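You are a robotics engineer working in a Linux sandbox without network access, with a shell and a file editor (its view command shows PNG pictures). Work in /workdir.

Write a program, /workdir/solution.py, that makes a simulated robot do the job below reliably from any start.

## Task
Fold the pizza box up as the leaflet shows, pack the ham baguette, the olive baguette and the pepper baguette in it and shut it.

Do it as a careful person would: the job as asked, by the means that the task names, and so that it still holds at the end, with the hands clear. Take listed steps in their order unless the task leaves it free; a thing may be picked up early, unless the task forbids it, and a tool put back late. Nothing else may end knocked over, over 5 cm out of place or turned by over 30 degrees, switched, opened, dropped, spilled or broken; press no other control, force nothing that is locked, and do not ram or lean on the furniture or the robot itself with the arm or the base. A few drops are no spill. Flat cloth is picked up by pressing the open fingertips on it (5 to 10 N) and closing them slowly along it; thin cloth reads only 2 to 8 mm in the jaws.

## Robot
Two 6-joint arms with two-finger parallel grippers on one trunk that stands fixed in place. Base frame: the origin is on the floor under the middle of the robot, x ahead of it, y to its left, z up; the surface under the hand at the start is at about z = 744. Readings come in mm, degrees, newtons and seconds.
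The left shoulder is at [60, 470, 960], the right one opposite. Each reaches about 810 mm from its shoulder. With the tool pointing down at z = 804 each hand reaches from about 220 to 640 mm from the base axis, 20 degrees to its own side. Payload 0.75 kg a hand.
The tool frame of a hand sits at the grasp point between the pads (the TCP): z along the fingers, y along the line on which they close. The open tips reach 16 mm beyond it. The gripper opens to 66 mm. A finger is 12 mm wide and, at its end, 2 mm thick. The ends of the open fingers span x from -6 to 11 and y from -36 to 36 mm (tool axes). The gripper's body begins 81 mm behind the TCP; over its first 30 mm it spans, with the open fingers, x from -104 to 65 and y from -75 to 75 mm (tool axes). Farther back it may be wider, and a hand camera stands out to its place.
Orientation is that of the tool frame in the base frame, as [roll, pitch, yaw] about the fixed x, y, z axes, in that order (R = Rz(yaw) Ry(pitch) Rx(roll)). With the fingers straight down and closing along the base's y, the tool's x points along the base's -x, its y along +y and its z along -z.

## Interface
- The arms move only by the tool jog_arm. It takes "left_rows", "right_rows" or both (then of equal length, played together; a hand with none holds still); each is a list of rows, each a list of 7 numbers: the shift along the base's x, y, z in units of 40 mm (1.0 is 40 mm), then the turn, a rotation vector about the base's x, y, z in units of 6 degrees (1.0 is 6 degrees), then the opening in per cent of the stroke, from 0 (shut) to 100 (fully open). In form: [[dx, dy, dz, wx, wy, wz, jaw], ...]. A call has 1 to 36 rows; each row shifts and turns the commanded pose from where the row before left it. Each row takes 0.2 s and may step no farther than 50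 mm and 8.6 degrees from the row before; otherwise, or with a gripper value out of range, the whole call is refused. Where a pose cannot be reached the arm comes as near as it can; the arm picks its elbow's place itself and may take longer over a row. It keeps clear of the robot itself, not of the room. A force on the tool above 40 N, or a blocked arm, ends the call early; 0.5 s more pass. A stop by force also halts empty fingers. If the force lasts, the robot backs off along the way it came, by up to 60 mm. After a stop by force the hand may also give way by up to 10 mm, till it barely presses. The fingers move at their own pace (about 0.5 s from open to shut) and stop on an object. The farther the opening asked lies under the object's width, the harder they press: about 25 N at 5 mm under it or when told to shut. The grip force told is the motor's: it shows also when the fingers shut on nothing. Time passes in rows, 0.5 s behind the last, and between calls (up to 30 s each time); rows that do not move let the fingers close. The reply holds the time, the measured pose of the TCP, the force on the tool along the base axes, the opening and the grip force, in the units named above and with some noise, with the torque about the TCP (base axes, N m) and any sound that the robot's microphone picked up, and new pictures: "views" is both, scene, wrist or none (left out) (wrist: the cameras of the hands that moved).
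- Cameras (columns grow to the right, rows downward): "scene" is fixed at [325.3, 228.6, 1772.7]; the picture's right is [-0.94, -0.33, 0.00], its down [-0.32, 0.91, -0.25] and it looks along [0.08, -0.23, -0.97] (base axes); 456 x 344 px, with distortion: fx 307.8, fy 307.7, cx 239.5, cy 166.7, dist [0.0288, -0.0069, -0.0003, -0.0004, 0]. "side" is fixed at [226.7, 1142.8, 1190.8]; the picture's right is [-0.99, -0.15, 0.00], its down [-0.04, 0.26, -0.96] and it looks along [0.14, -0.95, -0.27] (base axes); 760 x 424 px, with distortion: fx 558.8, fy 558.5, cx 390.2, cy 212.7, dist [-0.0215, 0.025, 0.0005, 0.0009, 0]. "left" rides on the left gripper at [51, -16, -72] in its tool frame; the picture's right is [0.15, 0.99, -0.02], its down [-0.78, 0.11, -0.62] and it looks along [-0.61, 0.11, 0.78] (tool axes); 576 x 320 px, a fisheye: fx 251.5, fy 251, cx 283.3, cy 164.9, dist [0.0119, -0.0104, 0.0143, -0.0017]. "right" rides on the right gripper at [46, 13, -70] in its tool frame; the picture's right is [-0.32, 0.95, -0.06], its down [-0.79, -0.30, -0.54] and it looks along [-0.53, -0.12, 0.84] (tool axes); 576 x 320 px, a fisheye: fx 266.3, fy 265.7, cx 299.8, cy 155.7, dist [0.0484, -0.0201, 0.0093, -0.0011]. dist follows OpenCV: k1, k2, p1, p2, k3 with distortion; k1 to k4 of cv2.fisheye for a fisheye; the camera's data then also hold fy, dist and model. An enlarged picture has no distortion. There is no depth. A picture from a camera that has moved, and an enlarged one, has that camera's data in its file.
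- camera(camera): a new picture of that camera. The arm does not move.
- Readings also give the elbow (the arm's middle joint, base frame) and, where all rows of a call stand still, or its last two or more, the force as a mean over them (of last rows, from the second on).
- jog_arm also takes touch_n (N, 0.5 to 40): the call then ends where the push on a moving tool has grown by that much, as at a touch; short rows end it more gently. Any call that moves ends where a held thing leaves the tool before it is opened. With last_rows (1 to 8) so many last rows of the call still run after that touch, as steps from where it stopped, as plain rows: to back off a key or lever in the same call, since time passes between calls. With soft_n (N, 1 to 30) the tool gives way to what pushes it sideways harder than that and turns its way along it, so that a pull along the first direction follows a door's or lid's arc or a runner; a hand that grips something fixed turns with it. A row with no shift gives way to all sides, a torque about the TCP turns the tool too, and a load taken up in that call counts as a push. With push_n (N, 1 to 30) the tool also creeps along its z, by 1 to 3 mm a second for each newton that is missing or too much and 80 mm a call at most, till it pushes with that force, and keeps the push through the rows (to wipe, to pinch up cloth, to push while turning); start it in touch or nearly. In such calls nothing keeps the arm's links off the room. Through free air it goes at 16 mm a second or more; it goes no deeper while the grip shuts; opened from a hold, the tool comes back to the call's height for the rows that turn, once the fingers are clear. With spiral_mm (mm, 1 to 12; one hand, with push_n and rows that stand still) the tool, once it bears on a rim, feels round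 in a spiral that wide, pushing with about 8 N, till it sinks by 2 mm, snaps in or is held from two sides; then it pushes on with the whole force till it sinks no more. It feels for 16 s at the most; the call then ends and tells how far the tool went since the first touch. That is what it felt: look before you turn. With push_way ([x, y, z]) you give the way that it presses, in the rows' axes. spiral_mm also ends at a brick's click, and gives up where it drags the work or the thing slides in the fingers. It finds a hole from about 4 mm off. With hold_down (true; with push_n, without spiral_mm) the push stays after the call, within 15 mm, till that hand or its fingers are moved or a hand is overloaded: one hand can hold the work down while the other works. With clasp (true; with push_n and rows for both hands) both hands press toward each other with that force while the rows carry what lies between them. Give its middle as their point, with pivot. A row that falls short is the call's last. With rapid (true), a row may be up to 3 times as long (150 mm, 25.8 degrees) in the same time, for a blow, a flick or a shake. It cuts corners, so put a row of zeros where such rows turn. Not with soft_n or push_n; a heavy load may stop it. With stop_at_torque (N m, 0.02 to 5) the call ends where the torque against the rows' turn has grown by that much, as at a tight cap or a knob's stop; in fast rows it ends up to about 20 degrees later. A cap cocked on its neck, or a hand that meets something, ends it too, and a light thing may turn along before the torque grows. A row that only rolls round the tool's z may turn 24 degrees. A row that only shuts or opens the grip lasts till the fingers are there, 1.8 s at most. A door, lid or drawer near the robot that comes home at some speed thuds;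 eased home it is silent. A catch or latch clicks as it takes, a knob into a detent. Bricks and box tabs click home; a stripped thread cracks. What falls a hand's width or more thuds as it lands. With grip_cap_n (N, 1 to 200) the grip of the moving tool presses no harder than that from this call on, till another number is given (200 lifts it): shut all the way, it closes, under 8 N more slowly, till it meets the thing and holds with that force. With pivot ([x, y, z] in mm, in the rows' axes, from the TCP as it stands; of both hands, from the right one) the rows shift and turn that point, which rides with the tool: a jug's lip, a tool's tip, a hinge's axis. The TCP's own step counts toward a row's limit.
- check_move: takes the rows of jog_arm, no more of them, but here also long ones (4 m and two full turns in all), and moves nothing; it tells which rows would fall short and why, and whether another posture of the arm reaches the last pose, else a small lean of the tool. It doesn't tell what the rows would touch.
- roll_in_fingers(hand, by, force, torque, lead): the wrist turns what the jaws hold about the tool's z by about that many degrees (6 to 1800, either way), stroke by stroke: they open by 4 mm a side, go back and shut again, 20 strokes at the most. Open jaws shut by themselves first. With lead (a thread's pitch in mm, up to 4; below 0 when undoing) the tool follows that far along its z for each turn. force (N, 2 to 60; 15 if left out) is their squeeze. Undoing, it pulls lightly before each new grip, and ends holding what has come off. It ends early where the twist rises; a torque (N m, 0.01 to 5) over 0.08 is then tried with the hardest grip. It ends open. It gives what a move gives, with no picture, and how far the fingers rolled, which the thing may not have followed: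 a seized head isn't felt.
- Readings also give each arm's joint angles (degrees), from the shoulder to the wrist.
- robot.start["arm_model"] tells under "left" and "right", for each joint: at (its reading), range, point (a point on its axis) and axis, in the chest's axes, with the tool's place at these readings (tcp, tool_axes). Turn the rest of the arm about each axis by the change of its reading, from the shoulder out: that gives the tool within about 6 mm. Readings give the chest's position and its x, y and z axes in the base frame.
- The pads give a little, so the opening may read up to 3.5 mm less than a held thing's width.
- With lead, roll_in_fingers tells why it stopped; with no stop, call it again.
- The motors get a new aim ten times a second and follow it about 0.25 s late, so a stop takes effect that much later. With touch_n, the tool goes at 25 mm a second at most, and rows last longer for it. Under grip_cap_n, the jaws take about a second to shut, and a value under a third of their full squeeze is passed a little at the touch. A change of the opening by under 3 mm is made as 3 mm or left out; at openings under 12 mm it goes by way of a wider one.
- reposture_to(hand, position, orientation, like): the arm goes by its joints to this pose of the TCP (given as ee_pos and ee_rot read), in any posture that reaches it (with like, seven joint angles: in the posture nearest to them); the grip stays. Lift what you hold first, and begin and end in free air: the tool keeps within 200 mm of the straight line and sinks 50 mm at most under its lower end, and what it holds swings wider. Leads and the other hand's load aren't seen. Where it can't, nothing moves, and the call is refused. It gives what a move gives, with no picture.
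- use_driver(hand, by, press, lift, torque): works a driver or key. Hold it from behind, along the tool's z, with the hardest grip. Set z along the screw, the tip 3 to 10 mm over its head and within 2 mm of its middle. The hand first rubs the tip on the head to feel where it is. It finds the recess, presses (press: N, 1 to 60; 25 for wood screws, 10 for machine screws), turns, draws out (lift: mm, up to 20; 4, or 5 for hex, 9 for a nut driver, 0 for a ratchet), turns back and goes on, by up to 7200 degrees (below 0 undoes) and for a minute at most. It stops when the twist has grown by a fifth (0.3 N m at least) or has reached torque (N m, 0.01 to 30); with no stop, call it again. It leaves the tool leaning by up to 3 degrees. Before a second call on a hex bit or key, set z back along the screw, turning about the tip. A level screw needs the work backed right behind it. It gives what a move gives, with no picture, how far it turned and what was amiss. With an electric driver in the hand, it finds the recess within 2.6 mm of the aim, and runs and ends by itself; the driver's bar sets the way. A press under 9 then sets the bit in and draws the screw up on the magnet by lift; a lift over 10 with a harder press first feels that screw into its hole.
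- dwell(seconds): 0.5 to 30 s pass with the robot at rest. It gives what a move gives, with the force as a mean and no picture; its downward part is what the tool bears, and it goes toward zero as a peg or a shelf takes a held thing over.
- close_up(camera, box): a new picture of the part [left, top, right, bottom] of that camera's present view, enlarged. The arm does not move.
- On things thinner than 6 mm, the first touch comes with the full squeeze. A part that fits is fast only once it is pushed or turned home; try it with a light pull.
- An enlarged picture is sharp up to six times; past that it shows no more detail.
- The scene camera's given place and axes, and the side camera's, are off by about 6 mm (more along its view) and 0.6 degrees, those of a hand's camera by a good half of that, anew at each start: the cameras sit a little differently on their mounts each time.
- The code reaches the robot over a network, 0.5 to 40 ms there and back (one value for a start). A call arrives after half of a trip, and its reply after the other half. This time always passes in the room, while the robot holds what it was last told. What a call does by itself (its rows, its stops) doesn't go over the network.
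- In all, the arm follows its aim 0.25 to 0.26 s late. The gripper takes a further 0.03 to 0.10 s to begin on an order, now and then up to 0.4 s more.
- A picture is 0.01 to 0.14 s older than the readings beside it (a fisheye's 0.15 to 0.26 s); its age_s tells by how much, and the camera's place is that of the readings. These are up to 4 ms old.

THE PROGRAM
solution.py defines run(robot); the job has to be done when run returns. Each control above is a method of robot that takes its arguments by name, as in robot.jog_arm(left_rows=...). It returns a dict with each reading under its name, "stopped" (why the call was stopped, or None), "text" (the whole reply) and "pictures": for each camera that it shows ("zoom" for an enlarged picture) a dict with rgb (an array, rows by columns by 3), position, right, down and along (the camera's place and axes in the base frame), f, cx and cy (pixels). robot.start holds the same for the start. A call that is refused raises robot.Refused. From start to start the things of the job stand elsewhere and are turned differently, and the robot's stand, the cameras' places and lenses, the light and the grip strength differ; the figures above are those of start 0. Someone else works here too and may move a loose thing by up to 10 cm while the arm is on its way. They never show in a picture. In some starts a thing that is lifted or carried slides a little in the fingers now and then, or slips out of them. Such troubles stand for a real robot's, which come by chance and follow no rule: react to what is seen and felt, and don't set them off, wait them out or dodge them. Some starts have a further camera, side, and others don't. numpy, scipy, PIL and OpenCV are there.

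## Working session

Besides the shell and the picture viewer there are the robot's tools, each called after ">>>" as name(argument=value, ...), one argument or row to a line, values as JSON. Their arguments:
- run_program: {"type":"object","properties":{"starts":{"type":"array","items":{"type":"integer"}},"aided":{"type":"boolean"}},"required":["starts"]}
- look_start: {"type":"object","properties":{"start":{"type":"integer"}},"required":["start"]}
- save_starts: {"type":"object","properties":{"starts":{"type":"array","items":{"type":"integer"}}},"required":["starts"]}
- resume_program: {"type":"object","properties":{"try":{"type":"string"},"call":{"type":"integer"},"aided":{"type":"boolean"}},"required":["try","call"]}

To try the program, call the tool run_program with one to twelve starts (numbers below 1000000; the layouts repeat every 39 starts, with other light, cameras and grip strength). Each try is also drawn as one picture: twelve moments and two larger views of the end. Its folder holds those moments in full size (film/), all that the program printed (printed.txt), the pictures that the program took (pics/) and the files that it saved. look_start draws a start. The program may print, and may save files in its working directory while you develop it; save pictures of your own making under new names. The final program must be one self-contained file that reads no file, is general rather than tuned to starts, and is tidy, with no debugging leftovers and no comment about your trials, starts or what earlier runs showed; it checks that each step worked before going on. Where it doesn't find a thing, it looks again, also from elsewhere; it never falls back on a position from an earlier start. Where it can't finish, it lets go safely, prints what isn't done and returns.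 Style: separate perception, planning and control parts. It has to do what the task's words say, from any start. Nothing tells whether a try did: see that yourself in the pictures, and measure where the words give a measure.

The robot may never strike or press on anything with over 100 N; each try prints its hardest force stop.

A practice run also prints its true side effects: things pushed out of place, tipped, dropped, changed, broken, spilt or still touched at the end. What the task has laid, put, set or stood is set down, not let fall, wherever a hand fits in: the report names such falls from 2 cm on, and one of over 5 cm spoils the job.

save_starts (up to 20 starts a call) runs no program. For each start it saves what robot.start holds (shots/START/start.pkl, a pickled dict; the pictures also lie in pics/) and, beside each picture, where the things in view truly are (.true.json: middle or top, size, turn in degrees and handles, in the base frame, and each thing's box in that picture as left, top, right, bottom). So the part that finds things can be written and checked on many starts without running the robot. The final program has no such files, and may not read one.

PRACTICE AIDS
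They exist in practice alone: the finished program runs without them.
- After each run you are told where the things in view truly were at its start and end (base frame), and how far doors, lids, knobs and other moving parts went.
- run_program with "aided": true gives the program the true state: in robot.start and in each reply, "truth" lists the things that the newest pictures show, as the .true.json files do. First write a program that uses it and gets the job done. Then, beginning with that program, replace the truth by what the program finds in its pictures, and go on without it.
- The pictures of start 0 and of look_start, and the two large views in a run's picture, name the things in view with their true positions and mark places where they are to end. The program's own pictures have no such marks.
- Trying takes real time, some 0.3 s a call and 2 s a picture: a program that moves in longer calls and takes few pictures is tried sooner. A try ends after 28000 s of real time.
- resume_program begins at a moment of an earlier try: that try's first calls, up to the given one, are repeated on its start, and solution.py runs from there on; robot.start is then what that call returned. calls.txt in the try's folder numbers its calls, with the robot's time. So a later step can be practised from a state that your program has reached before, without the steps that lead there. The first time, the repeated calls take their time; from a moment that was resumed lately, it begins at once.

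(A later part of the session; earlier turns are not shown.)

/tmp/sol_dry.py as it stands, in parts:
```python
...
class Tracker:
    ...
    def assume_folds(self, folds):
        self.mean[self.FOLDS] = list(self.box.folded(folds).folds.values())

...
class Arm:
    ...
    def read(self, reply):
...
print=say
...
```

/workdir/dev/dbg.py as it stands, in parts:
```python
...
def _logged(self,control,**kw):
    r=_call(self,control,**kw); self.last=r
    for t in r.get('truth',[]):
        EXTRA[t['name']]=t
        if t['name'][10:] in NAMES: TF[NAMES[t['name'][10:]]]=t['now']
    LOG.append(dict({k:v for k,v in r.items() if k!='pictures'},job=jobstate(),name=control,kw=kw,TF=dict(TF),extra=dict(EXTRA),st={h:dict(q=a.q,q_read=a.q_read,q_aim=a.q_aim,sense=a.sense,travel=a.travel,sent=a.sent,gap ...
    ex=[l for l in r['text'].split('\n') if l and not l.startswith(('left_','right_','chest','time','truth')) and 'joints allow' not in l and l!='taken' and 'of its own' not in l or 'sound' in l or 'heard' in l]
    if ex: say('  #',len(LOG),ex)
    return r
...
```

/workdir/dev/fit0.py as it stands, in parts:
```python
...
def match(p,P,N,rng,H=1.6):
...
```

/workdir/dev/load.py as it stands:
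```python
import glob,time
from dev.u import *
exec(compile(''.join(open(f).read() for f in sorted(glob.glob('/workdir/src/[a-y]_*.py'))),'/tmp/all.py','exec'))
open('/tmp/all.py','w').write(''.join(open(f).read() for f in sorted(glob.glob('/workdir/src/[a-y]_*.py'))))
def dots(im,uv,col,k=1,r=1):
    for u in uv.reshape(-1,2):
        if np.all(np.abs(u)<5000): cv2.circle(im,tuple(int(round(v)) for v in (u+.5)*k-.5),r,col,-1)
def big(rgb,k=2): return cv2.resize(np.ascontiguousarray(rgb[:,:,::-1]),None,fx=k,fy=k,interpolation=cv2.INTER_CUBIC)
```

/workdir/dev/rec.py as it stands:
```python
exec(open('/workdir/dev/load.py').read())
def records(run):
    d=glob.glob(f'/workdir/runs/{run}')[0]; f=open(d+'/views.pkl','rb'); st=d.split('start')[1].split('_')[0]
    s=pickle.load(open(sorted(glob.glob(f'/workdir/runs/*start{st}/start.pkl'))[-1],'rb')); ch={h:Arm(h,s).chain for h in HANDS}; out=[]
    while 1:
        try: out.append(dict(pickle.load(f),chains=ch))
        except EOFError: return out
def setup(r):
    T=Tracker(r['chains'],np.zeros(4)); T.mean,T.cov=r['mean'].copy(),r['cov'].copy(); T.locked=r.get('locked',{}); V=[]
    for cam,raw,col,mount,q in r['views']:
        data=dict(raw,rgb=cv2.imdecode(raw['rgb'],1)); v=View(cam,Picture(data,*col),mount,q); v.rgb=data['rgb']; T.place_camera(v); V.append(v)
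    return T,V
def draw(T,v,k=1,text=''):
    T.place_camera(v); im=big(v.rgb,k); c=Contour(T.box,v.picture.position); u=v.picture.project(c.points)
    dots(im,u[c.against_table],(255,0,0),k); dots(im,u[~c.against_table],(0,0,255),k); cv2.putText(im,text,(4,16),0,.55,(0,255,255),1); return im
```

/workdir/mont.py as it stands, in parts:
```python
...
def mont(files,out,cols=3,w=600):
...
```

>>> run_program(
  starts=[0,12,4,37,34,8],
  aided=true,
)

```text
start 0: the program ran to its end; ended at 997 s after 536 calls; force stops 2, the hardest at 40 N; side effects: none; picture: runs/052_start0/film.png
truly, at the start (base frame, mm): pizza box middle [388.0, -91.0, 746.0], turned -173.0 degrees; ham baguette middle [591.0, 192.0, 759.0], turned -98.0 degrees; pizza box inside top [389.0, -93.0, 747.0], turned -173.0 degrees; olive baguette middle [431.0, 252.0, 759.0], turned -100.0 degrees; pepper baguette middle [506.0, 221.0, 759.0], turned -84.0 degrees; pizza box right side middle [274.0, -106.0, 746.0], turned to 0.0 degrees (shut 90.0, open 0.0); baking tray middle [517.0, 233.0, 750.0], turned 67.0 degrees; pizza box front wall middle [373.0, 28.0, 746.0], turned to -0.0 degrees (shut 90.0, open 0.0); pizza box right front ear middle [258.0, 15.0, 746.0], turned to -0.0 degrees (shut 90.0, open 0.0); pizza box wall top middle [369.0, 55.0, 746.0], turned to -0.0 degrees (shut 90.0, open 0.0); pizza box back wall middle [404.0, -211.0, 746.0], turned to -0.0 degrees (shut 90.0, open 0.0); pizza box right back ear middle [289.0, -226.0, 746.0], turned to 0.0 degrees (shut 90.0, open 0.0); pizza box left side middle [503.0, -77.0, 746.0], turned to 0.0 degrees (shut 90.0, open 0.0); pizza box inner wall middle [366.0, 82.0, 746.0], turned to 0.0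 degrees (shut 90.0, open 0.0); pizza box left front ear middle [487.0, 45.0, 746.0], turned to -0.0 degrees (shut 90.0, open 0.0); pizza box left back ear middle [518.0, -196.0, 746.0], turned to 0.0 degrees (shut 90.0, open 0.0)
truly, at the end (base frame, mm): pizza box middle [362.0, -11.0, 746.0], turned -176.0 degrees; ham baguette middle [362.0, 43.0, 758.0], turned -176.0 degrees; pizza box inside top [363.0, -12.0, 747.0], turned -176.0 degrees; olive baguette middle [362.0, -15.0, 758.0], turned -180.0 degrees; pepper baguette middle [365.0, -73.0, 758.0], turned 4.0 degrees; baking tray middle [527.0, 235.0, 750.0], turned 69.0 degrees; pizza box back wall middle [369.0, -108.0, 770.0], turned to 87.4 degrees (shut 90.0, open 0.0); pizza box wall top middle [356.0, 83.0, 795.0], turned to 79.9 degrees (shut 90.0, open 0.0); pizza box left back ear middle [433.0, -99.0, 770.0], turned to 89.6 degrees (shut 90.0, open 0.0); pizza box left front ear middle [419.0, 87.0, 770.0], turned to 89.6 degrees (shut 90.0, open 0.0); pizza box right back ear middle [304.0, -108.0, 770.0], turned to 89.6 degrees (shut 90.0, open 0.0); leaflet middle [732.0, -248.0, 877.0], turned -107.0 degrees; pizza box front wall middle [356.0, 86.0, 770.0], turned to 89.5 degrees (shut 90.0, open 0.0); pizza box inner wall middle [357.0, 79.0, 772.0], turned to 99.2 degrees (shut 90.0, open 0.0); pizza box lid flap middle [357.0, 75.0, 771.0], turned to 86.2 degrees (shut 90.0, open 0.0); pizza box right front ear middle [294.0, 79.0, 770.0], turned to 89.6 degrees (shut 90.0, open 0.0)
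truly, parts that move: pizza box right side turns from 90 (shut) to 0 (open) degrees: 0 at the start, 0 to 147.5 on the way, 88.7 at the end; pizza box front wall turns from 90 (shut) to 0 (open) degrees: -0 at the start, -0 to 90.8 on the way, 89.5 at the end; pizza box right front ear turns from 90 (shut) to 0 (open) degrees: -0 at the start, -31.2 to 126.5 on the way, 89.6 at the end; pizza box wall top turns from 90 (shut) to 0 (open) degrees: -0 at the start, -0 to 98.4 on the way, 79.9 at the end; pizza box back wall turns from 90 (shut) to 0 (open) degrees: -0 at the start, -0.2 to 90.5 on the way, 87.4 at the end; pizza box right back ear turns from 90 (shut) to 0 (open) degrees: 0 at the start, -31.1 to 135.8 on the way, 89.6 at the end; pizza box left side turns from 90 (shut) to 0 (open) degrees: 0 at the start, 0 to 146.9 on the way, 88.7 at the end; pizza box inner wall turns from 90 (shut) to 0 (open) degrees: 0 at the start, 0 to 109.1 on the way, 99.2 at the end

start 12: the program ran to its end; ended at 740 s after 372 calls; force stops 0; side effects: none; picture: runs/052_start12/film.png
truly, at the start (base frame, mm): pizza box middle [404.0, -52.0, 733.0], turned -177.0 degrees; ham baguette middle [377.0, 336.0, 745.0], turned 61.0 degrees; pizza box inside top [404.0, -53.0, 734.0], turned -177.0 degrees; olive baguette middle [536.0, 302.0, 745.0], turned -81.0 degrees; pepper baguette middle [449.0, 300.0, 745.0], turned -126.0 degrees; pizza box right side middle [289.0, -58.0, 733.0], turned to 0.0 degrees (shut 90.0, open 0.0); pizza box right front ear middle [281.0, 64.0, 733.0], turned to -0.0 degrees (shut 90.0, open 0.0); pizza box right back ear middle [296.0, -178.0, 733.0], turned to 0.0 degrees (shut 90.0, open 0.0);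 baking tray middle [466.0, 314.0, 737.0], turned 85.0 degrees; pizza box front wall middle [397.0, 69.0, 733.0], turned to -0.0 degrees (shut 90.0, open 0.0); pizza box back wall middle [411.0, -172.0, 733.0], turned to -0.0 degrees (shut 90.0, open 0.0); pizza box wall top middle [395.0, 96.0, 733.0], turned to -0.0 degrees (shut 90.0, open 0.0); pizza box inner wall middle [394.0, 123.0, 733.0], turned to 0.0 degrees (shut 90.0, open 0.0); pizza box left side middle [519.0, -45.0, 733.0], turned to 0.0 degrees (shut 90.0, open 0.0); pizza box right lid wing middle [313.0, -297.0, 733.0], turned to 0.0 degrees (shut 90.0, open 0.0); pizza box left front ear middle [512.0, 78.0, 733.0], turned to -0.0 degrees (shut 90.0, open 0.0)
truly, at the end (base frame, mm): pizza box middle [387.0, -27.0, 733.0], turned -172.0 degrees; ham baguette middle [377.0, 336.0, 745.0], turned 61.0 degrees; pizza box inside top [387.0, -29.0, 734.0], turned -172.0 degrees; olive baguette middle [536.0, 302.0, 745.0], turned -81.0 degrees; pepper baguette middle [449.0, 300.0, 745.0], turned -126.0 degrees; pizza box lid flap middle [428.0, -331.0, 870.0], turned to 0.4 degrees (shut 90.0, open 0.0); pizza box lid middle [416.0, -238.0, 809.0], turned to -0.8 degrees (shut 90.0, open 0.0); pizza box right lid wing middle [311.0, -255.0, 811.0], turned to 0.1 degrees (shut 90.0, open 0.0); pizza box left lid wing middle [521.0, -227.0, 811.0], turned to 0.1 degrees (shut 90.0, open 0.0); baking tray middle [466.0, 314.0, 737.0], turned 85.0 degrees; pizza box back wall middle [403.0, -143.0, 746.0], turned to 33.9 degrees (shut 90.0, open 0.0); pizza box right back ear middle [335.0, -130.0, 757.0], turned to 87.0 degrees (shut 90.0, open 0.0); pizza box left back ear middle [464.0, -114.0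, 757.0], turned to 83.7 degrees (shut 90.0, open 0.0); pizza box wall top middle [374.0, 66.0, 781.0], turned to 79.9 degrees (shut 90.0, open 0.0); pizza box left front ear middle [437.0, 74.0, 757.0], turned to 89.9 degrees (shut 90.0, open 0.0); pizza box front wall middle [374.0, 69.0, 757.0], turned to 89.5 degrees (shut 90.0, open 0.0)
truly, parts that move: pizza box right side turns from 90 (shut) to 0 (open) degrees: 0 at the start, 0 to 152.4 on the way, 89.1 at the end; pizza box right front ear turns from 90 (shut) to 0 (open) degrees: -0 at the start, -50.3 to 128.4 on the way, 89.6 at the end; pizza box right back ear turns from 90 (shut) to 0 (open) degrees: 0 at the start, -50.3 to 149.2 on the way, 87 at the end; pizza box front wall turns from 90 (shut) to 0 (open) degrees: -0 at the start, -0 to 90.5 on the way, 89.5 at the end; pizza box back wall turns from 90 (shut) to 0 (open) degrees: -0 at the start, -0.2 to 88 on the way, 33.9 at the end; pizza box wall top turns from 90 (shut) to 0 (open) degrees: -0 at the start, -0 to 98.4 on the way, 79.9 at the end; pizza box inner wall turns from 90 (shut) to 0 (open) degrees: 0 at the start, 0 to 109.6 on the way, 99.1 at the end; pizza box left side turns from 90 (shut) to 0 (open) degrees: 0 at the start, 0 to 146.9 on the way, 88.6 at the end

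start 4: the program ran to its end; ended at 674 s after 360 calls; force stops 5, the hardest at 42 N; side effects: none; picture: runs/052_start4/film.png
truly, at the start (base frame, mm): pizza box middle [298.0, -197.0, 744.0], turned 168.0 degrees; ham baguette middle [547.0, -14.0, 756.0], turned 32.0 degrees; pizza box inside top [297.0, -199.0, 745.0], turned 168.0 degrees; olive baguette middle [473.0, 127.0, 756.0], turned -156.0 degrees; pepper baguette middle [509.0, 58.0, 756.0], turned -173.0 degrees; pizza box left back ear middle [386.0, -339.0, 744.0], turned to 0.0 degrees (shut 90.0, open 0.0); leaflet middle [602.0, -463.0, 875.0], turned -108.0 degrees; pizza box left side middle [411.0, -221.0, 744.0], turned to 0.0 degrees (shut 90.0, open 0.0); pizza box inner wall middle [334.0, -26.0, 744.0], turned to 0.0 degrees (shut 90.0, open 0.0); pizza box wall top middle [328.0, -52.0, 744.0], turned to -0.0 degrees (shut 90.0, open 0.0); pizza box left lid wing middle [352.0, -454.0, 744.0], turned to 0.0 degrees (shut 90.0, open 0.0); pizza box right front ear middle [210.0, -54.0, 744.0], turned to -0.0 degrees (shut 90.0, open 0.0); pizza box front wall middle [323.0, -79.0, 744.0], turned to -0.0 degrees (shut 90.0, open 0.0); pizza box back wall middle [273.0, -315.0, 744.0], turned to -0.0 degrees (shut 90.0, open 0.0); pizza box lid middle [249.0, -429.0, 744.0], turned to 0.0 degrees (shut 90.0, open 0.0); pizza box left front ear middle [436.0, -101.0, 744.0], turned to -0.0 degrees (shut 90.0, open 0.0)
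truly, at the end (base frame, mm): pizza box middle [328.0, -112.0, 744.0], turned -179.0 degrees; ham baguette middle [561.0, -7.0, 756.0], turned 34.0 degrees; pizza box inside top [328.0, -114.0, 745.0], turned -179.0 degrees; olive baguette middle [481.0, 131.0, 756.0], turned -154.0 degrees; pepper baguette middle [520.0, 64.0, 756.0], turned -171.0 degrees; leaflet middle [608.0, -463.0, 875.0], turned -107.0 degrees; pizza box left lid wing middle [438.0, -350.0, 744.0], turned to 0.0 degrees (shut 90.0, open 0.0); pizza box lid middle [332.0, -348.0, 744.0], turned to 0.0 degrees (shut 90.0, open 0.0); pizza box lid flap middle [334.0, -459.0, 744.0], turned to 0.3 degrees (shut 90.0, open 0.0); pizza box left back ear middle [437.0, -225.0, 768.0], turned to -35.6 degrees (shut 90.0, open 0.0); pizza box back wall middle [330.0, -233.0, 744.0], turned to -0.0 degrees (shut 90.0, open 0.0); pizza box right lid wing middle [226.0, -353.0, 744.0], turned to 0.2 degrees (shut 90.0, open 0.0); pizza box right back ear middle [233.0, -234.0, 767.0], turned to -7.6 degrees (shut 90.0, open 0.0); pizza box left side middle [419.0, -110.0, 768.0], turned to 90.0 degrees (shut 90.0, open 0.0); pizza box right side middle [234.0, -113.0, 768.0], turned to 84.7 degrees (shut 90.0, open 0.0); pizza box inner wall middle [325.0, 33.0, 805.0], turned to 3.9 degrees (shut 90.0, open 0.0)
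truly, parts that move: pizza box left back ear turns from 90 (shut) to 0 (open) degrees: 0 at the start, -69.8 to 0 on the way, -35.6 at the end; pizza box left side turns from 90 (shut) to 0 (open) degrees: 0 at the start, 0 to 158.2 on the way, 90 at the end; pizza box inner wall turns from 90 (shut) to 0 (open) degrees: 0 at the start, -2.3 to 4 on the way, 3.9 at the end; pizza box wall top turns from 90 (shut) to 0 (open) degrees: -0 at the start, -0.5 to 8.1 on the way, 7.2 at the end; pizza box left lid wing turns from 90 (shut) to 0 (open) degrees: 0 at the start, 0 to 0 on the way, 0 at the end; pizza box right front ear turns from 90 (shut) to 0 (open) degrees: -0 at the start, -21.2 to 124.7 on the way, 82.3 at the end; pizza box front wall turns from 90 (shut) to 0 (open) degrees: -0 at the start, -0 to 88.8 on the way, 47.8 at the end; pizza box back wall turns from 90 (shut) to 0 (open) degrees: -0 at the start, -0.1 to 0.1 on the way, -0 at the end

start 37: the program ran to its end; ended at 797 s after 407 calls; force stops 0; side effects: none; picture: runs/052_start37/film.png
truly, at the start (base frame, mm): pizza box middle [338.0, -238.0, 747.0], turned 172.0 degrees; ham baguette middle [436.0, 68.0, 759.0], turned -115.0 degrees; pizza box inside top [338.0, -239.0, 749.0], turned 172.0 degrees; olive baguette middle [362.0, 94.0, 759.0], turned 71.0 degrees; pepper baguette middle [513.0, 49.0, 759.0], turned 75.0 degrees; baking tray middle [430.0, 76.0, 751.0], turned -114.0 degrees; pizza box inner wall middle [364.0, -64.0, 747.0], turned to 0.0 degrees (shut 90.0, open 0.0); pizza box left back ear middle [435.0, -373.0, 747.0], turned to 0.0 degrees (shut 90.0, open 0.0); pizza box wall top middle [360.0, -91.0, 747.0], turned to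 -0.0 degrees (shut 90.0, open 0.0); pizza box left side middle [453.0, -255.0, 747.0], turned to 0.0 degrees (shut 90.0, open 0.0); leaflet middle [641.0, -391.0, 879.0], turned -106.0 degrees; pizza box back wall middle [320.0, -357.0, 747.0], turned to -0.0 degrees (shut 90.0, open 0.0); pizza box front wall middle [356.0, -118.0, 747.0], turned to -0.0 degrees (shut 90.0, open 0.0); pizza box right front ear middle [242.0, -100.0, 747.0], turned to -0.0 degrees (shut 90.0, open 0.0); pizza box left lid wing middle [408.0, -490.0, 747.0], turned to 0.0 degrees (shut 90.0, open 0.0); pizza box left front ear middle [470.0, -133.0, 747.0], turned to -0.0 degrees (shut 90.0, open 0.0)
truly, at the end (base frame, mm): pizza box middle [319.0, -131.0, 747.0], turned -168.0 degrees; ham baguette middle [436.0, 68.0, 759.0], turned -115.0 degrees; pizza box inside top [320.0, -132.0, 749.0], turned -168.0 degrees; olive baguette middle [362.0, 94.0, 759.0], turned 71.0 degrees; pepper baguette middle [513.0, 49.0, 759.0], turned 75.0 degrees; pizza box lid flap middle [382.0, -429.0, 888.0], turned to -0.2 degrees (shut 90.0, open 0.0); pizza box lid middle [363.0, -338.0, 826.0], turned to -0.8 degrees (shut 90.0, open 0.0); pizza box left lid wing middle [467.0, -319.0, 828.0], turned to 0.1 degrees (shut 90.0, open 0.0); pizza box right lid wing middle [260.0, -363.0, 828.0], turned to 0.3 degrees (shut 90.0, open 0.0); leaflet middle [642.0, -392.0, 879.0], turned -106.0 degrees; pizza box back wall middle [343.0, -245.0, 761.0], turned to 34.7 degrees (shut 90.0, open 0.0); pizza box left back ear middle [402.0, -210.0, 772.0], turned to 86.9 degrees (shut 90.0, open 0.0); pizza box right back ear middle [275.0, -238.0, 772.0], turned to 84.2 degrees (shut 90.0, open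 0.0); pizza box left side middle [409.0, -112.0, 772.0], turned to 88.9 degrees (shut 90.0, open 0.0); pizza box right side middle [229.0, -150.0, 772.0], turned to 88.6 degrees (shut 90.0, open 0.0); baking tray middle [430.0, 76.0, 751.0], turned -114.0 degrees
truly, parts that move: pizza box inner wall turns from 90 (shut) to 0 (open) degrees: 0 at the start, 0 to 109.3 on the way, 99.2 at the end; pizza box left back ear turns from 90 (shut) to 0 (open) degrees: 0 at the start, -70.1 to 148.5 on the way, 86.9 at the end; pizza box wall top turns from 90 (shut) to 0 (open) degrees: -0 at the start, -0 to 98.4 on the way, 79.8 at the end; pizza box left side turns from 90 (shut) to 0 (open) degrees: 0 at the start, 0 to 158.3 on the way, 88.9 at the end; pizza box back wall turns from 90 (shut) to 0 (open) degrees: -0 at the start, -0.9 to 89.4 on the way, 34.7 at the end; pizza box front wall turns from 90 (shut) to 0 (open) degrees: -0 at the start, -0.1 to 90.7 on the way, 89.5 at the end; pizza box right front ear turns from 90 (shut) to 0 (open) degrees: -0 at the start, -40.4 to 129.9 on the way, 89.9 at the end; pizza box left lid wing turns from 90 (shut) to 0 (open) degrees: 0 at the start, 0 to 0.1 on the way, 0.1 at the end

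start 34: the program ran to its end; ended at 587 s after 295 calls; force stops 0; side effects: none; picture: runs/052_start34/film.png
truly, at the start (base frame, mm): pizza box middle [299.0, -111.0, 751.0], turned 175.0 degrees; ham baguette middle [402.0, 290.0, 763.0], turned 97.0 degrees; pizza box inside top [299.0, -113.0, 752.0], turned 175.0 degrees; olive baguette middle [325.0, 283.0, 763.0], turned -91.0 degrees; pepper baguette middle [256.0, 281.0, 763.0], turned -100.0 degrees; pizza box left side middle [414.0, -121.0, 751.0], turned to 0.0 degrees (shut 90.0, open 0.0); pizza box front wall middle [310.0, 9.0, 751.0], turned to -0.0 degrees (shut 90.0, open 0.0); pizza box left front ear middle [425.0, 1.0, 751.0], turned to -0.0 degrees (shut 90.0, open 0.0); pizza box wall top middle [312.0, 37.0, 751.0], turned to -0.0 degrees (shut 90.0, open 0.0); leaflet middle [571.0, -124.0, 882.0], turned -95.0 degrees; pizza box inner wall middle [315.0, 63.0, 751.0], turned to 0.0 degrees (shut 90.0, open 0.0); baking tray middle [321.0, 273.0, 754.0], turned -88.0 degrees; pizza box back wall middle [288.0, -231.0, 751.0], turned to -0.0 degrees (shut 90.0, open 0.0); pizza box right side middle [184.0, -101.0, 751.0], turned to 0.0 degrees (shut 90.0, open 0.0); pizza box left back ear middle [403.0, -241.0, 751.0], turned to 0.0 degrees (shut 90.0, open 0.0); pizza box right front ear middle [195.0, 21.0, 751.0], turned to -0.0 degrees (shut 90.0, open 0.0)
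truly, at the end (base frame, mm): pizza box middle [358.0, -11.0, 751.0], turned 172.0 degrees; ham baguette middle [402.0, 290.0, 763.0], turned 97.0 degrees; pizza box inside top [357.0, -13.0, 752.0], turned 172.0 degrees; olive baguette middle [325.0, 283.0, 763.0], turned -91.0 degrees; pepper baguette middle [256.0, 281.0, 763.0], turned -100.0 degrees; baking tray middle [321.0, 273.0, 754.0], turned -88.0 degrees; pizza box lid flap middle [311.0, -355.0, 751.0], turned to 0.0 degrees (shut 90.0, open 0.0); pizza box left lid wing middle [430.0, -263.0, 751.0], turned to 0.0 degrees (shut 90.0, open 0.0); pizza box lid middle [326.0, -245.0, 751.0], turned to 0.0 degrees (shut 90.0, open 0.0); leaflet middle [579.0, -129.0, 882.0], turned -94.0 degrees; pizza box wall top middle [370.0, 82.0, 799.0], turned to 79.8 degrees (shut 90.0, open 0.0); pizza box right lid wing middle [221.0, -234.0, 751.0], turned to 0.1 degrees (shut 90.0, open 0.0); pizza box left back ear middle [409.0, -115.0, 775.0], turned to 84.5 degrees (shut 90.0, open 0.0); pizza box front wall middle [371.0, 85.0, 775.0], turned to 89.5 degrees (shut 90.0, open 0.0); pizza box inner wall middle [370.0, 78.0, 776.0], turned to 99.2 degrees (shut 90.0, open 0.0); pizza box left front ear middle [433.0, 73.0, 775.0], turned to 89.9 degrees (shut 90.0, open 0.0)
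truly, parts that move: pizza box left side turns from 90 (shut) to 0 (open) degrees: 0 at the start, 0 to 148 on the way, 88.6 at the end; pizza box front wall turns from 90 (shut) to 0 (open) degrees: -0 at the start, -0 to 90.6 on the way, 89.5 at the end; pizza box left front ear turns from 90 (shut) to 0 (open) degrees: -0 at the start, -33.2 to 131.1 on the way, 89.9 at the end; pizza box wall top turns from 90 (shut) to 0 (open) degrees: -0 at the start, -0 to 98 on the way, 79.8 at the end; pizza box inner wall turns from 90 (shut) to 0 (open) degrees: 0 at the start, 0 to 109.6 on the way, 99.2 at the end; pizza box back wall turns from 90 (shut) to 0 (open) degrees: -0 at the start, -0.3 to 0.1 on the way, -0 at the end; pizza box right side turns from 90 (shut) to 0 (open) degrees: 0 at the start, 0 to 147.6 on the way, 88.6 at the end; pizza box left back ear turns from 90 (shut) to 0 (open) degrees: 0 at the start, -33.1 to 145.1 on the way, 84.5 at the end

start 8: the program ran to its end; ended at 504 s after 311 calls; force stops 6, the hardest at 53 N; side effects: baking tray was pushed out of place; picture: runs/052_start8/film.png
truly, at the start (base frame, mm): pizza box middle [413.0, -226.0, 732.0], turned 179.0 degrees; ham baguette middle [494.0, 108.0, 744.0], turned -140.0 degrees; pizza box inside top [413.0, -227.0, 734.0], turned 179.0 degrees; olive baguette middle [472.0, 183.0, 744.0], turned -137.0 degrees; pepper baguette middle [430.0, 235.0, 744.0], turned 41.0 degrees; pizza box right front ear middle [299.0, -102.0, 732.0], turned to -0.0 degrees (shut 90.0, open 0.0); pizza box front wall middle [414.0, -105.0, 732.0], turned to -0.0 degrees (shut 90.0, open 0.0); pizza box wall top middle [415.0, -77.0, 732.0], turned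 to -0.0 degrees (shut 90.0, open 0.0); pizza box inner wall middle [415.0, -51.0, 732.0], turned to 0.0 degrees (shut 90.0, open 0.0); pizza box right side middle [297.0, -224.0, 732.0], turned to 0.0 degrees (shut 90.0, open 0.0); baking tray middle [468.0, 172.0, 736.0], turned -157.0 degrees; pizza box left front ear middle [530.0, -104.0, 732.0], turned to -0.0 degrees (shut 90.0, open 0.0); pizza box left side middle [529.0, -227.0, 732.0], turned to 0.0 degrees (shut 90.0, open 0.0); pizza box right back ear middle [296.0, -345.0, 732.0], turned to 0.0 degrees (shut 90.0, open 0.0); pizza box back wall middle [412.0, -346.0, 732.0], turned to -0.0 degrees (shut 90.0, open 0.0); pizza box left back ear middle [527.0, -347.0, 732.0], turned to 0.0 degrees (shut 90.0, open 0.0)
truly, at the end (base frame, mm): pizza box middle [347.0, -112.0, 732.0], turned -168.0 degrees; ham baguette middle [418.0, 136.0, 744.0], turned -162.0 degrees; pizza box inside top [347.0, -114.0, 734.0], turned -168.0 degrees; olive baguette middle [426.0, 214.0, 744.0], turned -160.0 degrees; pepper baguette middle [408.0, 278.0, 744.0], turned 18.0 degrees; pizza box lid flap middle [421.0, -451.0, 732.0], turned to 0.0 degrees (shut 90.0, open 0.0); pizza box lid middle [397.0, -343.0, 732.0], turned to -0.0 degrees (shut 90.0, open 0.0); pizza box right lid wing middle [295.0, -369.0, 732.0], turned to 0.1 degrees (shut 90.0, open 0.0); pizza box left lid wing middle [501.0, -323.0, 732.0], turned to 0.0 degrees (shut 90.0, open 0.0); pizza box right back ear middle [275.0, -250.0, 756.0], turned to -12.6 degrees (shut 90.0, open 0.0); pizza box back wall middle [373.0, -230.0, 732.0], turned to 0.0 degrees (shut 90.0, open 0.0); pizza box left back ear middle [477.0, -201.0, 755.0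], turned to -35.2 degrees (shut 90.0, open 0.0); baking tray middle [418.0, 205.0, 736.0], turned -179.0 degrees; leaflet middle [721.0, -332.0, 863.0], turned -104.0 degrees; pizza box right side middle [256.0, -132.0, 756.0], turned to 85.9 degrees (shut 90.0, open 0.0); pizza box left side middle [437.0, -92.0, 756.0], turned to 86.6 degrees (shut 90.0, open 0.0)
truly, parts that move: pizza box right front ear turns from 90 (shut) to 0 (open) degrees: -0 at the start, -27.9 to 124.5 on the way, 72.1 at the end; pizza box front wall turns from 90 (shut) to 0 (open) degrees: -0 at the start, -0 to 38.8 on the way, 19.9 at the end; pizza box wall top turns from 90 (shut) to 0 (open) degrees: -0 at the start, -0 to 24.7 on the way, 20.2 at the end; pizza box inner wall turns from 90 (shut) to 0 (open) degrees: 0 at the start, 0 to 3.1 on the way, 1.2 at the end; pizza box right side turns from 90 (shut) to 0 (open) degrees: 0 at the start, 0 to 146.8 on the way, 85.9 at the end; pizza box left front ear turns from 90 (shut) to 0 (open) degrees: -0 at the start, -71.8 to 126.9 on the way, 73.7 at the end; pizza box left side turns from 90 (shut) to 0 (open) degrees: 0 at the start, 0 to 158.9 on the way, 86.6 at the end; pizza box right back ear turns from 90 (shut) to 0 (open) degrees: 0 at the start, -27.9 to 0 on the way, -12.6 at the end
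```

```bash
cd /workdir && cat > sum <<'E'
#!/usr/bin/env python3
# compact summary of runs: steps, troubles, stops, fold misreadings
import sys,glob,re
for d in sorted(sum((glob.glob(f'/workdir/runs/{a}') for a in sys.argv[1:]),[])):
    out=[]; last=''
    for l in open(d+'/out.txt'):
        l=l.strip(); s=None
        if l.startswith('=='): w=l.split(); step=f'\n  [{w[1]} {" ".join(x for x in w[2:] if x not in("the","in","baguette"))}]'
        elif l.startswith('Trouble'): s='!'+l.split(': ',1)[1][:44]
        elif l.startswith('Not done'): s='NOT DONE '+l[l.index('('):][:70]
        elif l.startswith('The box'): s='DONE'; step=''
        elif m:=re.match(r'fold (.*): (\S+) \((\S+)\) true (\S+)',l):
            if float(m[3])>3.5 and abs(float(m[2])-float(m[4]))>9: s=f'{m[1]} {m[2]}/{m[4]}({m[3]})'
        elif m:=re.match(r'# (\d+) .*stopped in row (\d+) \((.).*?: (.{8})',l):
            if 'held' not in l: s=f'#{m[1]}{m[3]} {m[4]}'
        elif m:=re.match(r'(\d+) see False (\S+)',l): s=f'{m[1]}:{m[2]}'
        elif 'room' in l and l.endswith('None'): s='noroom'
        if s and s!=last: out.append(step+' '+s); step=''; last=s
    print(d.split('/')[-1]+';'.join(out))
E
chmod +x sum; ./sum '052*'
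```

```text
052_start0
  [50 raising sides] #60r the forc; !stopped in row 2 (right hand): the force on ; #121l the forc; !stopped in row 3 (left hand): the force on t; near front ear 2/-14(4);
  [202 raising front wall] front 39/28(31); rim 1/22(33);
  [308 raising back wall] lid -14/10(45); far wing -13/0(35); near wing -18/0(5);
  [334 turning wings] lid -14/5(35); flap -14/-1(8); far wing -14/0(34); lid -6/9(57);
  [380 creasing wings] near wing 90/148(23); far wing 90/155(15);
  [421 turning flap] far wing 92/155(18);
  [464 packing olive] !the jaws have missed it;
  [504 shutting box] flap 70/86(8); near wing 78/88(4); DONE
052_start12
  [0 finding things] 6:l12/15;
  [52 raising sides] near 78/90(5);
  [129 turning front ears] near front ear 64/74(5);
  [172 raising front wall] front 38/25(39); rim 1/26(40);
  [283 raising back wall] far wing 109/0(13); near wing -28/0(4); lid 118/-1(8); 313:s33/94;
  [313 turning wings] 315:s72/137; 317:s73/137; back 93/34(16); lid 107/-1(16); near wing 94/0(4); !the hands find no room;
  [323 turning flap] NOT DONE (it does not come right).
052_start34
  [0 finding things] 6:l0/0;
  [170 raising front wall] front 40/24(9); rim 0/25(17);
  [239 turning back ears] !a pose is out of reach; NOT DONE (a pose is out of reach).
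052_start37
  [356 raising back wall] lid 152/10(8); 382:s22/101;
  [382 turning wings] 384:s47/128; 386:s48/129; back 107/35(17); 386:s71/161; 388:s46/129; 390:s47/129; back 107/35(16); 390:s70/161; 392:s49/129; 394:s48/129; back 107/35(16); 394:s70/161; !the box, the leaflet and the three baguettes; 396:s49/130; 398:s47/128; back 107/35(17); 398:s69/161; 400:s47/129; 402:s47/129; back 107/35(17); 402:s70/161; 404:s49/129; 406:s48/130; back 107/35(16); 406:s70/161; NOT DONE (the box, the leaflet and the three baguettes are not all in sight).
052_start4
  [150 turning front ears] #199r the forc; !stopped in row 5 (right hand): the force on ;
  [237 locking front wall] 266:s62/139; !the box is not as it was; 269:s79/172; front 93/49(4); inner 87/4(4); 290:s114/169; !the box is not as it was; #302l the forc; !stopped in row 7 (left hand): the force on t; front 95/48(6); rim 91/7(4); #318l the forc; !stopped in row 7 (left hand): the force on t; front 95/48(6); rim 91/7(4); #334l the forc; !stopped in row 7 (left hand): the force on t; front 95/48(6); rim 91/7(4); inner 87/4(4); #350l the forc; !stopped in row 7 (left hand): the force on t; front 95/48(4); NOT DONE (it does not come right).
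052_start8
  [51 raising sides] near 77/87(10);
  [170 raising front wall] front 39/28(24); rim 0/20(28);
  [201 locking front wall] #221l the forc; !stopped in row 9 (left hand): the force on t; front 30/19(15); rim 0/20(18); #237l the forc; !stopped in row 7 (left hand): the force on t; front 30/20(15); rim 1/20(5); #253l the forc; !stopped in row 7 (left hand): the force on t; rim 5/20(7); #269l the forc; !stopped in row 7 (left hand): the force on t; rim 8/20(9); #285l the forc; !stopped in row 7 (left hand): the force on t; rim 7/20(9); #301l the forc; !stopped in row 8 (left hand): the force on t; rim 5/20(9); NOT DONE (it does not come right).
```

```bash
cd /workdir && for s in 12 37 0; do ./show 052_start$s | sed -n '/raising the back wall/,/turning the wings/p' | tail -9 | cut -c1-110; done; cat > /tmp/t.py <<'E'
exec(open('/workdir/dev/rec.py').read())
ims=[]
for run in('052_start12','052_start37','052_start0'):
    r=[r for r in records(run) if r['unsure']==('lid','flap')][0]; T,V=setup(r); T.assume_folds({'back':34,'lid':0})
    ims+=[draw(T,v) for v in V]
mont(ims,'/tmp/m.png',3,480)
E
./py /tmp/t.py
```

```text
 fold far wing: 109 (13) true 0
 fold near wing: -28 (4) true 0
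313 s56/69 l0/1 d 1 1 -1 0 back:52/34 flap:4/0 far wing:109/0 near wing:-28/0
 fold lid: 118 (8) true -1
 fold flap: 36 (3) true 0
 fold far wing: 115 (3) true 0
 fold near wing: -58 (0) true 0
313 see False s33/94 d 1 1 -1 0 back:52/34 lid:118/-1 flap:4/0 far wing:109/0 near wing:-28/0
== 313 turning the wings in
361 s165/167 l21/22 r66/71 d 4 1 -1 0 
375 set t762 box=319,-131,12 Rbe=90 Lbe=90 bw=89 | 0 1 1 w2 g27 p8
382 s65/72 l28/28 r41/54 d 4 2 -1 0 back:52/35 lid:1/10
 fold lid: 152 (8) true 10
 fold flap: 0 (0) true -0
 fold far wing: 138 (2) true 0
 fold near wing: 116 (0) true 0
382 see False s22/101 l33/33 d 4 2 -1 0 back:52/35 lid:152/10
== 382 turning the wings in
 # 330 ['stops so far: 2, the hardest at 40 N']
 # 331 ['stops so far: 2, the hardest at 40 N']
334 s81/83 l24/29 r49/54 d 0 0 -1 0 back:53/35 lid:1/10
 fold lid: -14 (45) true 10
 fold flap: -3 (30) true -1
 fold far wing: -13 (35) true 0
 fold near wing: -18 (5) true 0
334 s167/189 l52/66 r82/109 d 1 -3 -1 0 back:52/35 lid:-13/10 far wing:-12/0 near wing:-16/0
== 334 turning the wings in
```

View /tmp/m.png

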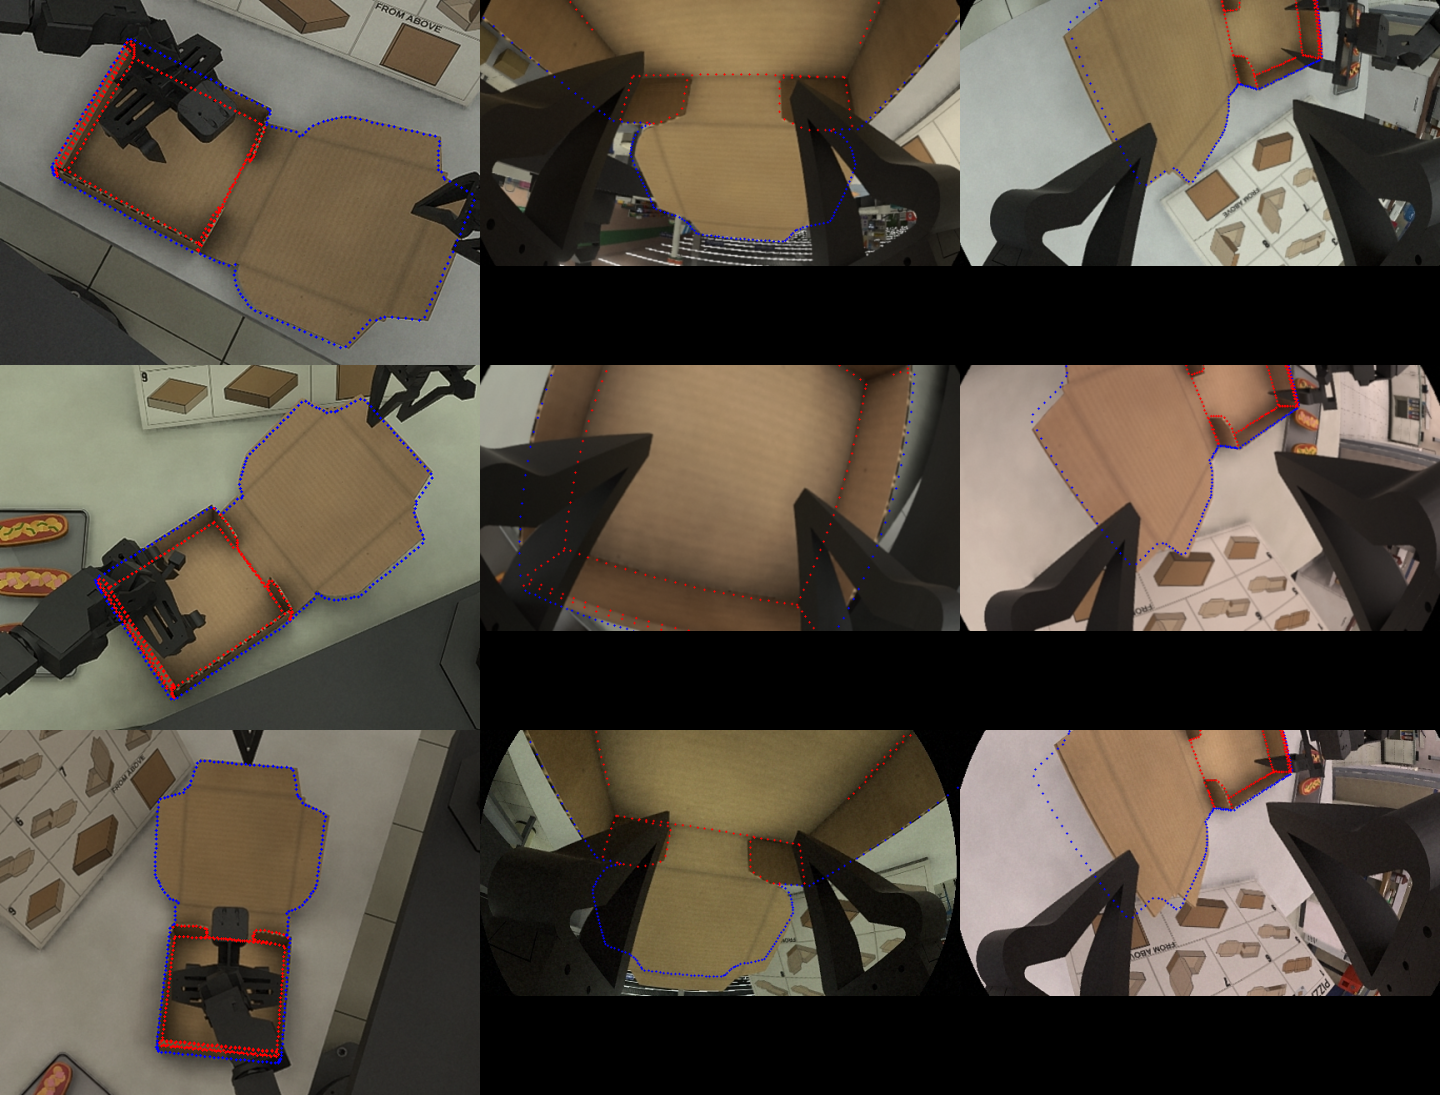

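```bash
cd /workdir && sed -i "s/ and l!='taken'/ and l!='taken' and 'stops so far' not in l/" dev/dbg.py; sh(){ ./show 052_start$1 | grep -v "stops so far[^,]*, the hardest at [0-9]* N'\]$" | awk -v a=$2 -v b=$3 '{n=($1=="#"||$1=="==")?$2:$1; if(n+0>0)c=n+0; if(c>=a&&c<=b)print}' | cut -c1-150; }; sh 8 196 232; grep "# 221" runs/052_start8/out.txt | cut -c1-300; echo; sh 4 237 266; echo; sh 34 280 296; grep -h "# 60 \|# 121 " runs/052_start0/out.txt | cut -c1-300;  grep -h "# 199 " runs/052_start4/out.txt | cut -c1-200; cat dev/tr.py
```

```text
201 s127/151 l89/99 r25/33 d 3 5 0 1 front:45/28 rim:0/20 far back ear:-0/-35
 fold front: 39 (24) true 28
 fold rim: 0 (28) true 20
 fold inner: 0 (27) true 1
 fold far front ear: 69 (5) true 74
 fold near front ear: 65 (8) true 72
201 s165/189 l120/149 r28/39 d 2 5 0 1 front:38/28 rim:-0/20 far front ear:69/74 far back ear:-0/-35 near:80/77 near front ear:65/72
== 201 locking the front wall
 plan front P=1 0.0s None
203 s212/236 d 2 7 0 1 front:39/28 rim:0/20 far front ear:69/74 far back ear:-0/-35 near:80/77 near front ear:65/72
205 room 2s 6,20,0 -50,38,-22 151 h0,5,1 o-1,5,2 p-3,4,1
 plan front P=487 2.2s 2.9 [ 353. -102.] 13 left sc0.1 [-15. 209.] hold [-91.5 -60. ] [0. 0.]
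209 s178/203 r80/96 d 2 6 0 1 front:39/28 rim:1/20 far front ear:70/74 far back ear:-0/-35 near:80/77 near front ear:65/72
214 s165/191 r89/110 d 2 5 0 1 front:34/20 rim:-2/20 far front ear:70/78 far back ear:-0/-35 near:80/77 near front ear:65/72
 plan front P=1 0.1s 1.1 [ 353. -106.] 13 left sc0.1 [-15. 218.] hold [-91.5 -60. ] [0. 0.]
219 s165/183 l40/57 r80/90 d 2 4 0 1 front:32/20 rim:-2/20 inner:-2/1 far front ear:70/78 far back ear:-0/-35 near front ear:65/72
 # 221 ['stops so far: 1, the hardest at 43 N', 'stopped in row 9 (left hand): the force on the tool passed its limit at 43 N']
Trouble in locking the front wall: stopped in row 9 (left hand): the force on the tool passed its limit at 43 N
224 s171/189 d 4 5 0 1 front:32/19 rim:-2/20 inner:-2/1 far:90/87 far front ear:70/74 far back ear:-0/-35 near:79/86 near front ear:65/72
226 room 2s 5,9,0 0,5,0 151 h0,5,1 o-1,5,2 p-3,4,2
230 s171/190 l0/0 r25/26 d 4 5 0 1 front:32/19 rim:-2/20 inner:-2/1 far:90/87 far front ear:70/74 far back ear:-0/-35 near:79/86 near front ear:65/72
 fold front: 30 (15) true 19
 fold rim: 0 (18) true 20
 fold inner: -2 (12) true 1
 fold far front ear: 89 (0) true 74
 fold near front ear: 4 (2) true 72
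230 s210/245 l0/0 r25/26 d 4 5 -1 1 front:29/19 rim:-0/20 inner:-2/1 far front ear:70/74 far back ear:-1/-35 near:79/86 near front ear:65/72
 plan front P=1 0.1s 1.6 [ 355. -107.] 13 left sc0.1 [-15. 220.] hold [-91.5 -60. ] [0. 0.]
  # 221 ['stops so far: 1, the hardest at 43 N', 'stopped in row 9 (left hand): the force on the tool passed its limit at 43 N (the readings are from after the stop); the commanded pose is now the measured one']

237 s144/154 l81/87 r30/43 d 4 -3 -3 0 front:45/38 far back ear:-0/-36
 fold front: 38 (15) true 38
 fold rim: 1 (17) true 1
 fold inner: 0 (19) true 1
 fold far front ear: 88 (0) true 78
 fold near front ear: 67 (2) true 72
237 s181/197 l106/117 r32/43 d 4 -3 -3 0 far back ear:-0/-36
== 237 locking the front wall
 plan front P=1 0.1s 2 [ 346. -124.] 1 left sc0 [-15. 211.] hold [-91.5 -60. ] [0. 0.]
242 s176/198 l53/67 r77/92 d 4 -2 -3 0 far back ear:-0/-36
247 crease t495 box=343,-130,-2 Rs=90 Ls=82 Rfe=88 Lfe=82 fw=56 wt=6 iw=2 | -4 6 -12 w23 g3 p16
254 tabs t507 box=342,-129,-1 Lfe=89 fw=86 iw=-2 | 1 -1 4 w2 g22 p0
266 see False s62/139 l0/0 d 5 34 -3 1 front:90/57 rim:90/8 inner:90/4 far front ear:76/82 far back ear:-0/-36 near:78/85 near front ear:72/85
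Trouble in locking the front wall: the box is not as it was

 # 280 ['left hand out of reach, approached as far as the arm can: row 25 (row 25: the arm would meet the other arm; short by 21 mm and 2 degrees)']
Trouble in turning the back ears in: a pose is out of reach
283 s213/217 d -1 -2 0 0 near back ear:-15/35
285 room 2s -4,-6,-1 36,53,90 164 h1,-1,-1 o1,-1,-1 p1,-0,-0
289 s212/217 l0/0 r0/0 d -1 -2 0 0 near back ear:-15/35
 fold near back ear: 36 (1) true 35
293 s180/181 l95/98 d 0 -2 0 0 near back ear:-15/35
 fold near back ear: 36 (3) true 35
 # 294 ['left hand out of reach, approached as far as the arm can: row 7 (row 7: the arm is stretched; short by 9 mm and 3 degrees)']
Not done: turning the back ears in, raising the back wall, turning the wings in, creasing the wings, turning the flap in, packing the ham baguette, pa
  # 60 ['stops so far: 1, the hardest at 40 N', 'stopped in row 2 (right hand): the force on the tool passed its limit at 40 N (the readings are from after the stop); the commanded pose is now the measured one']
  # 121 ['stops so far: 2, the hardest at 40 N', 'stopped in row 3 (left hand): the force on the tool passed its limit at 40 N (the readings are from after the stop); the commanded pose is now the measured one']
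  # 199 ['stops so far: 1, the hardest at 40 N', 'stopped in row 5 (right hand): the force on the tool passed its limit at 40 N (the readings are from after the stop); the commanded pose is now the me
# trace: run first last panels...
import sys,pickle,glob,numpy as np
d=glob.glob(f'/workdir/runs/{sys.argv[1]}')[0]; L=pickle.load(open(d+'/log.pkl','rb')); P=sys.argv[4:]; print('n call',*P)
for n in range(int(sys.argv[2]),min(int(sys.argv[3]),len(L))+1):
    e=L[n-1]
    if e is None or e['name'] not in('jog_arm','dwell'): continue
    b=e['extra'].get('pizza box'); a=np.radians(b['yaw']-180); R=np.array([[np.cos(a),-np.sin(a),0],[np.sin(a),np.cos(a),0],[0,0,1]])
    o=[n,e['name'][0]+str(len(e['kw'].get('left_rows',e['kw'].get('right_rows',[])))),*[f"{e['TF'][p.replace('_',' ')]:.0f}" for p in P]]
    for h,s in e['st'].items():
        if s['push'][2]>-20 and h+'_rows' in e['kw']: o+=['|',h[0],'at',*((s['pose'][0]-b['centre'])@R).round().astype(int),'e',*((s['pose'][0]-s['aim'][0])@R).round().astype(int),f"w{e[h+'_grip_width']:.0f}/{s['gap']:.0f} g{e[h+'_gripper_force']:.0f} p",*(s['push']@R).round().astype(int)]
    print(*o,'STOP' if e['stopped'] else '')
```

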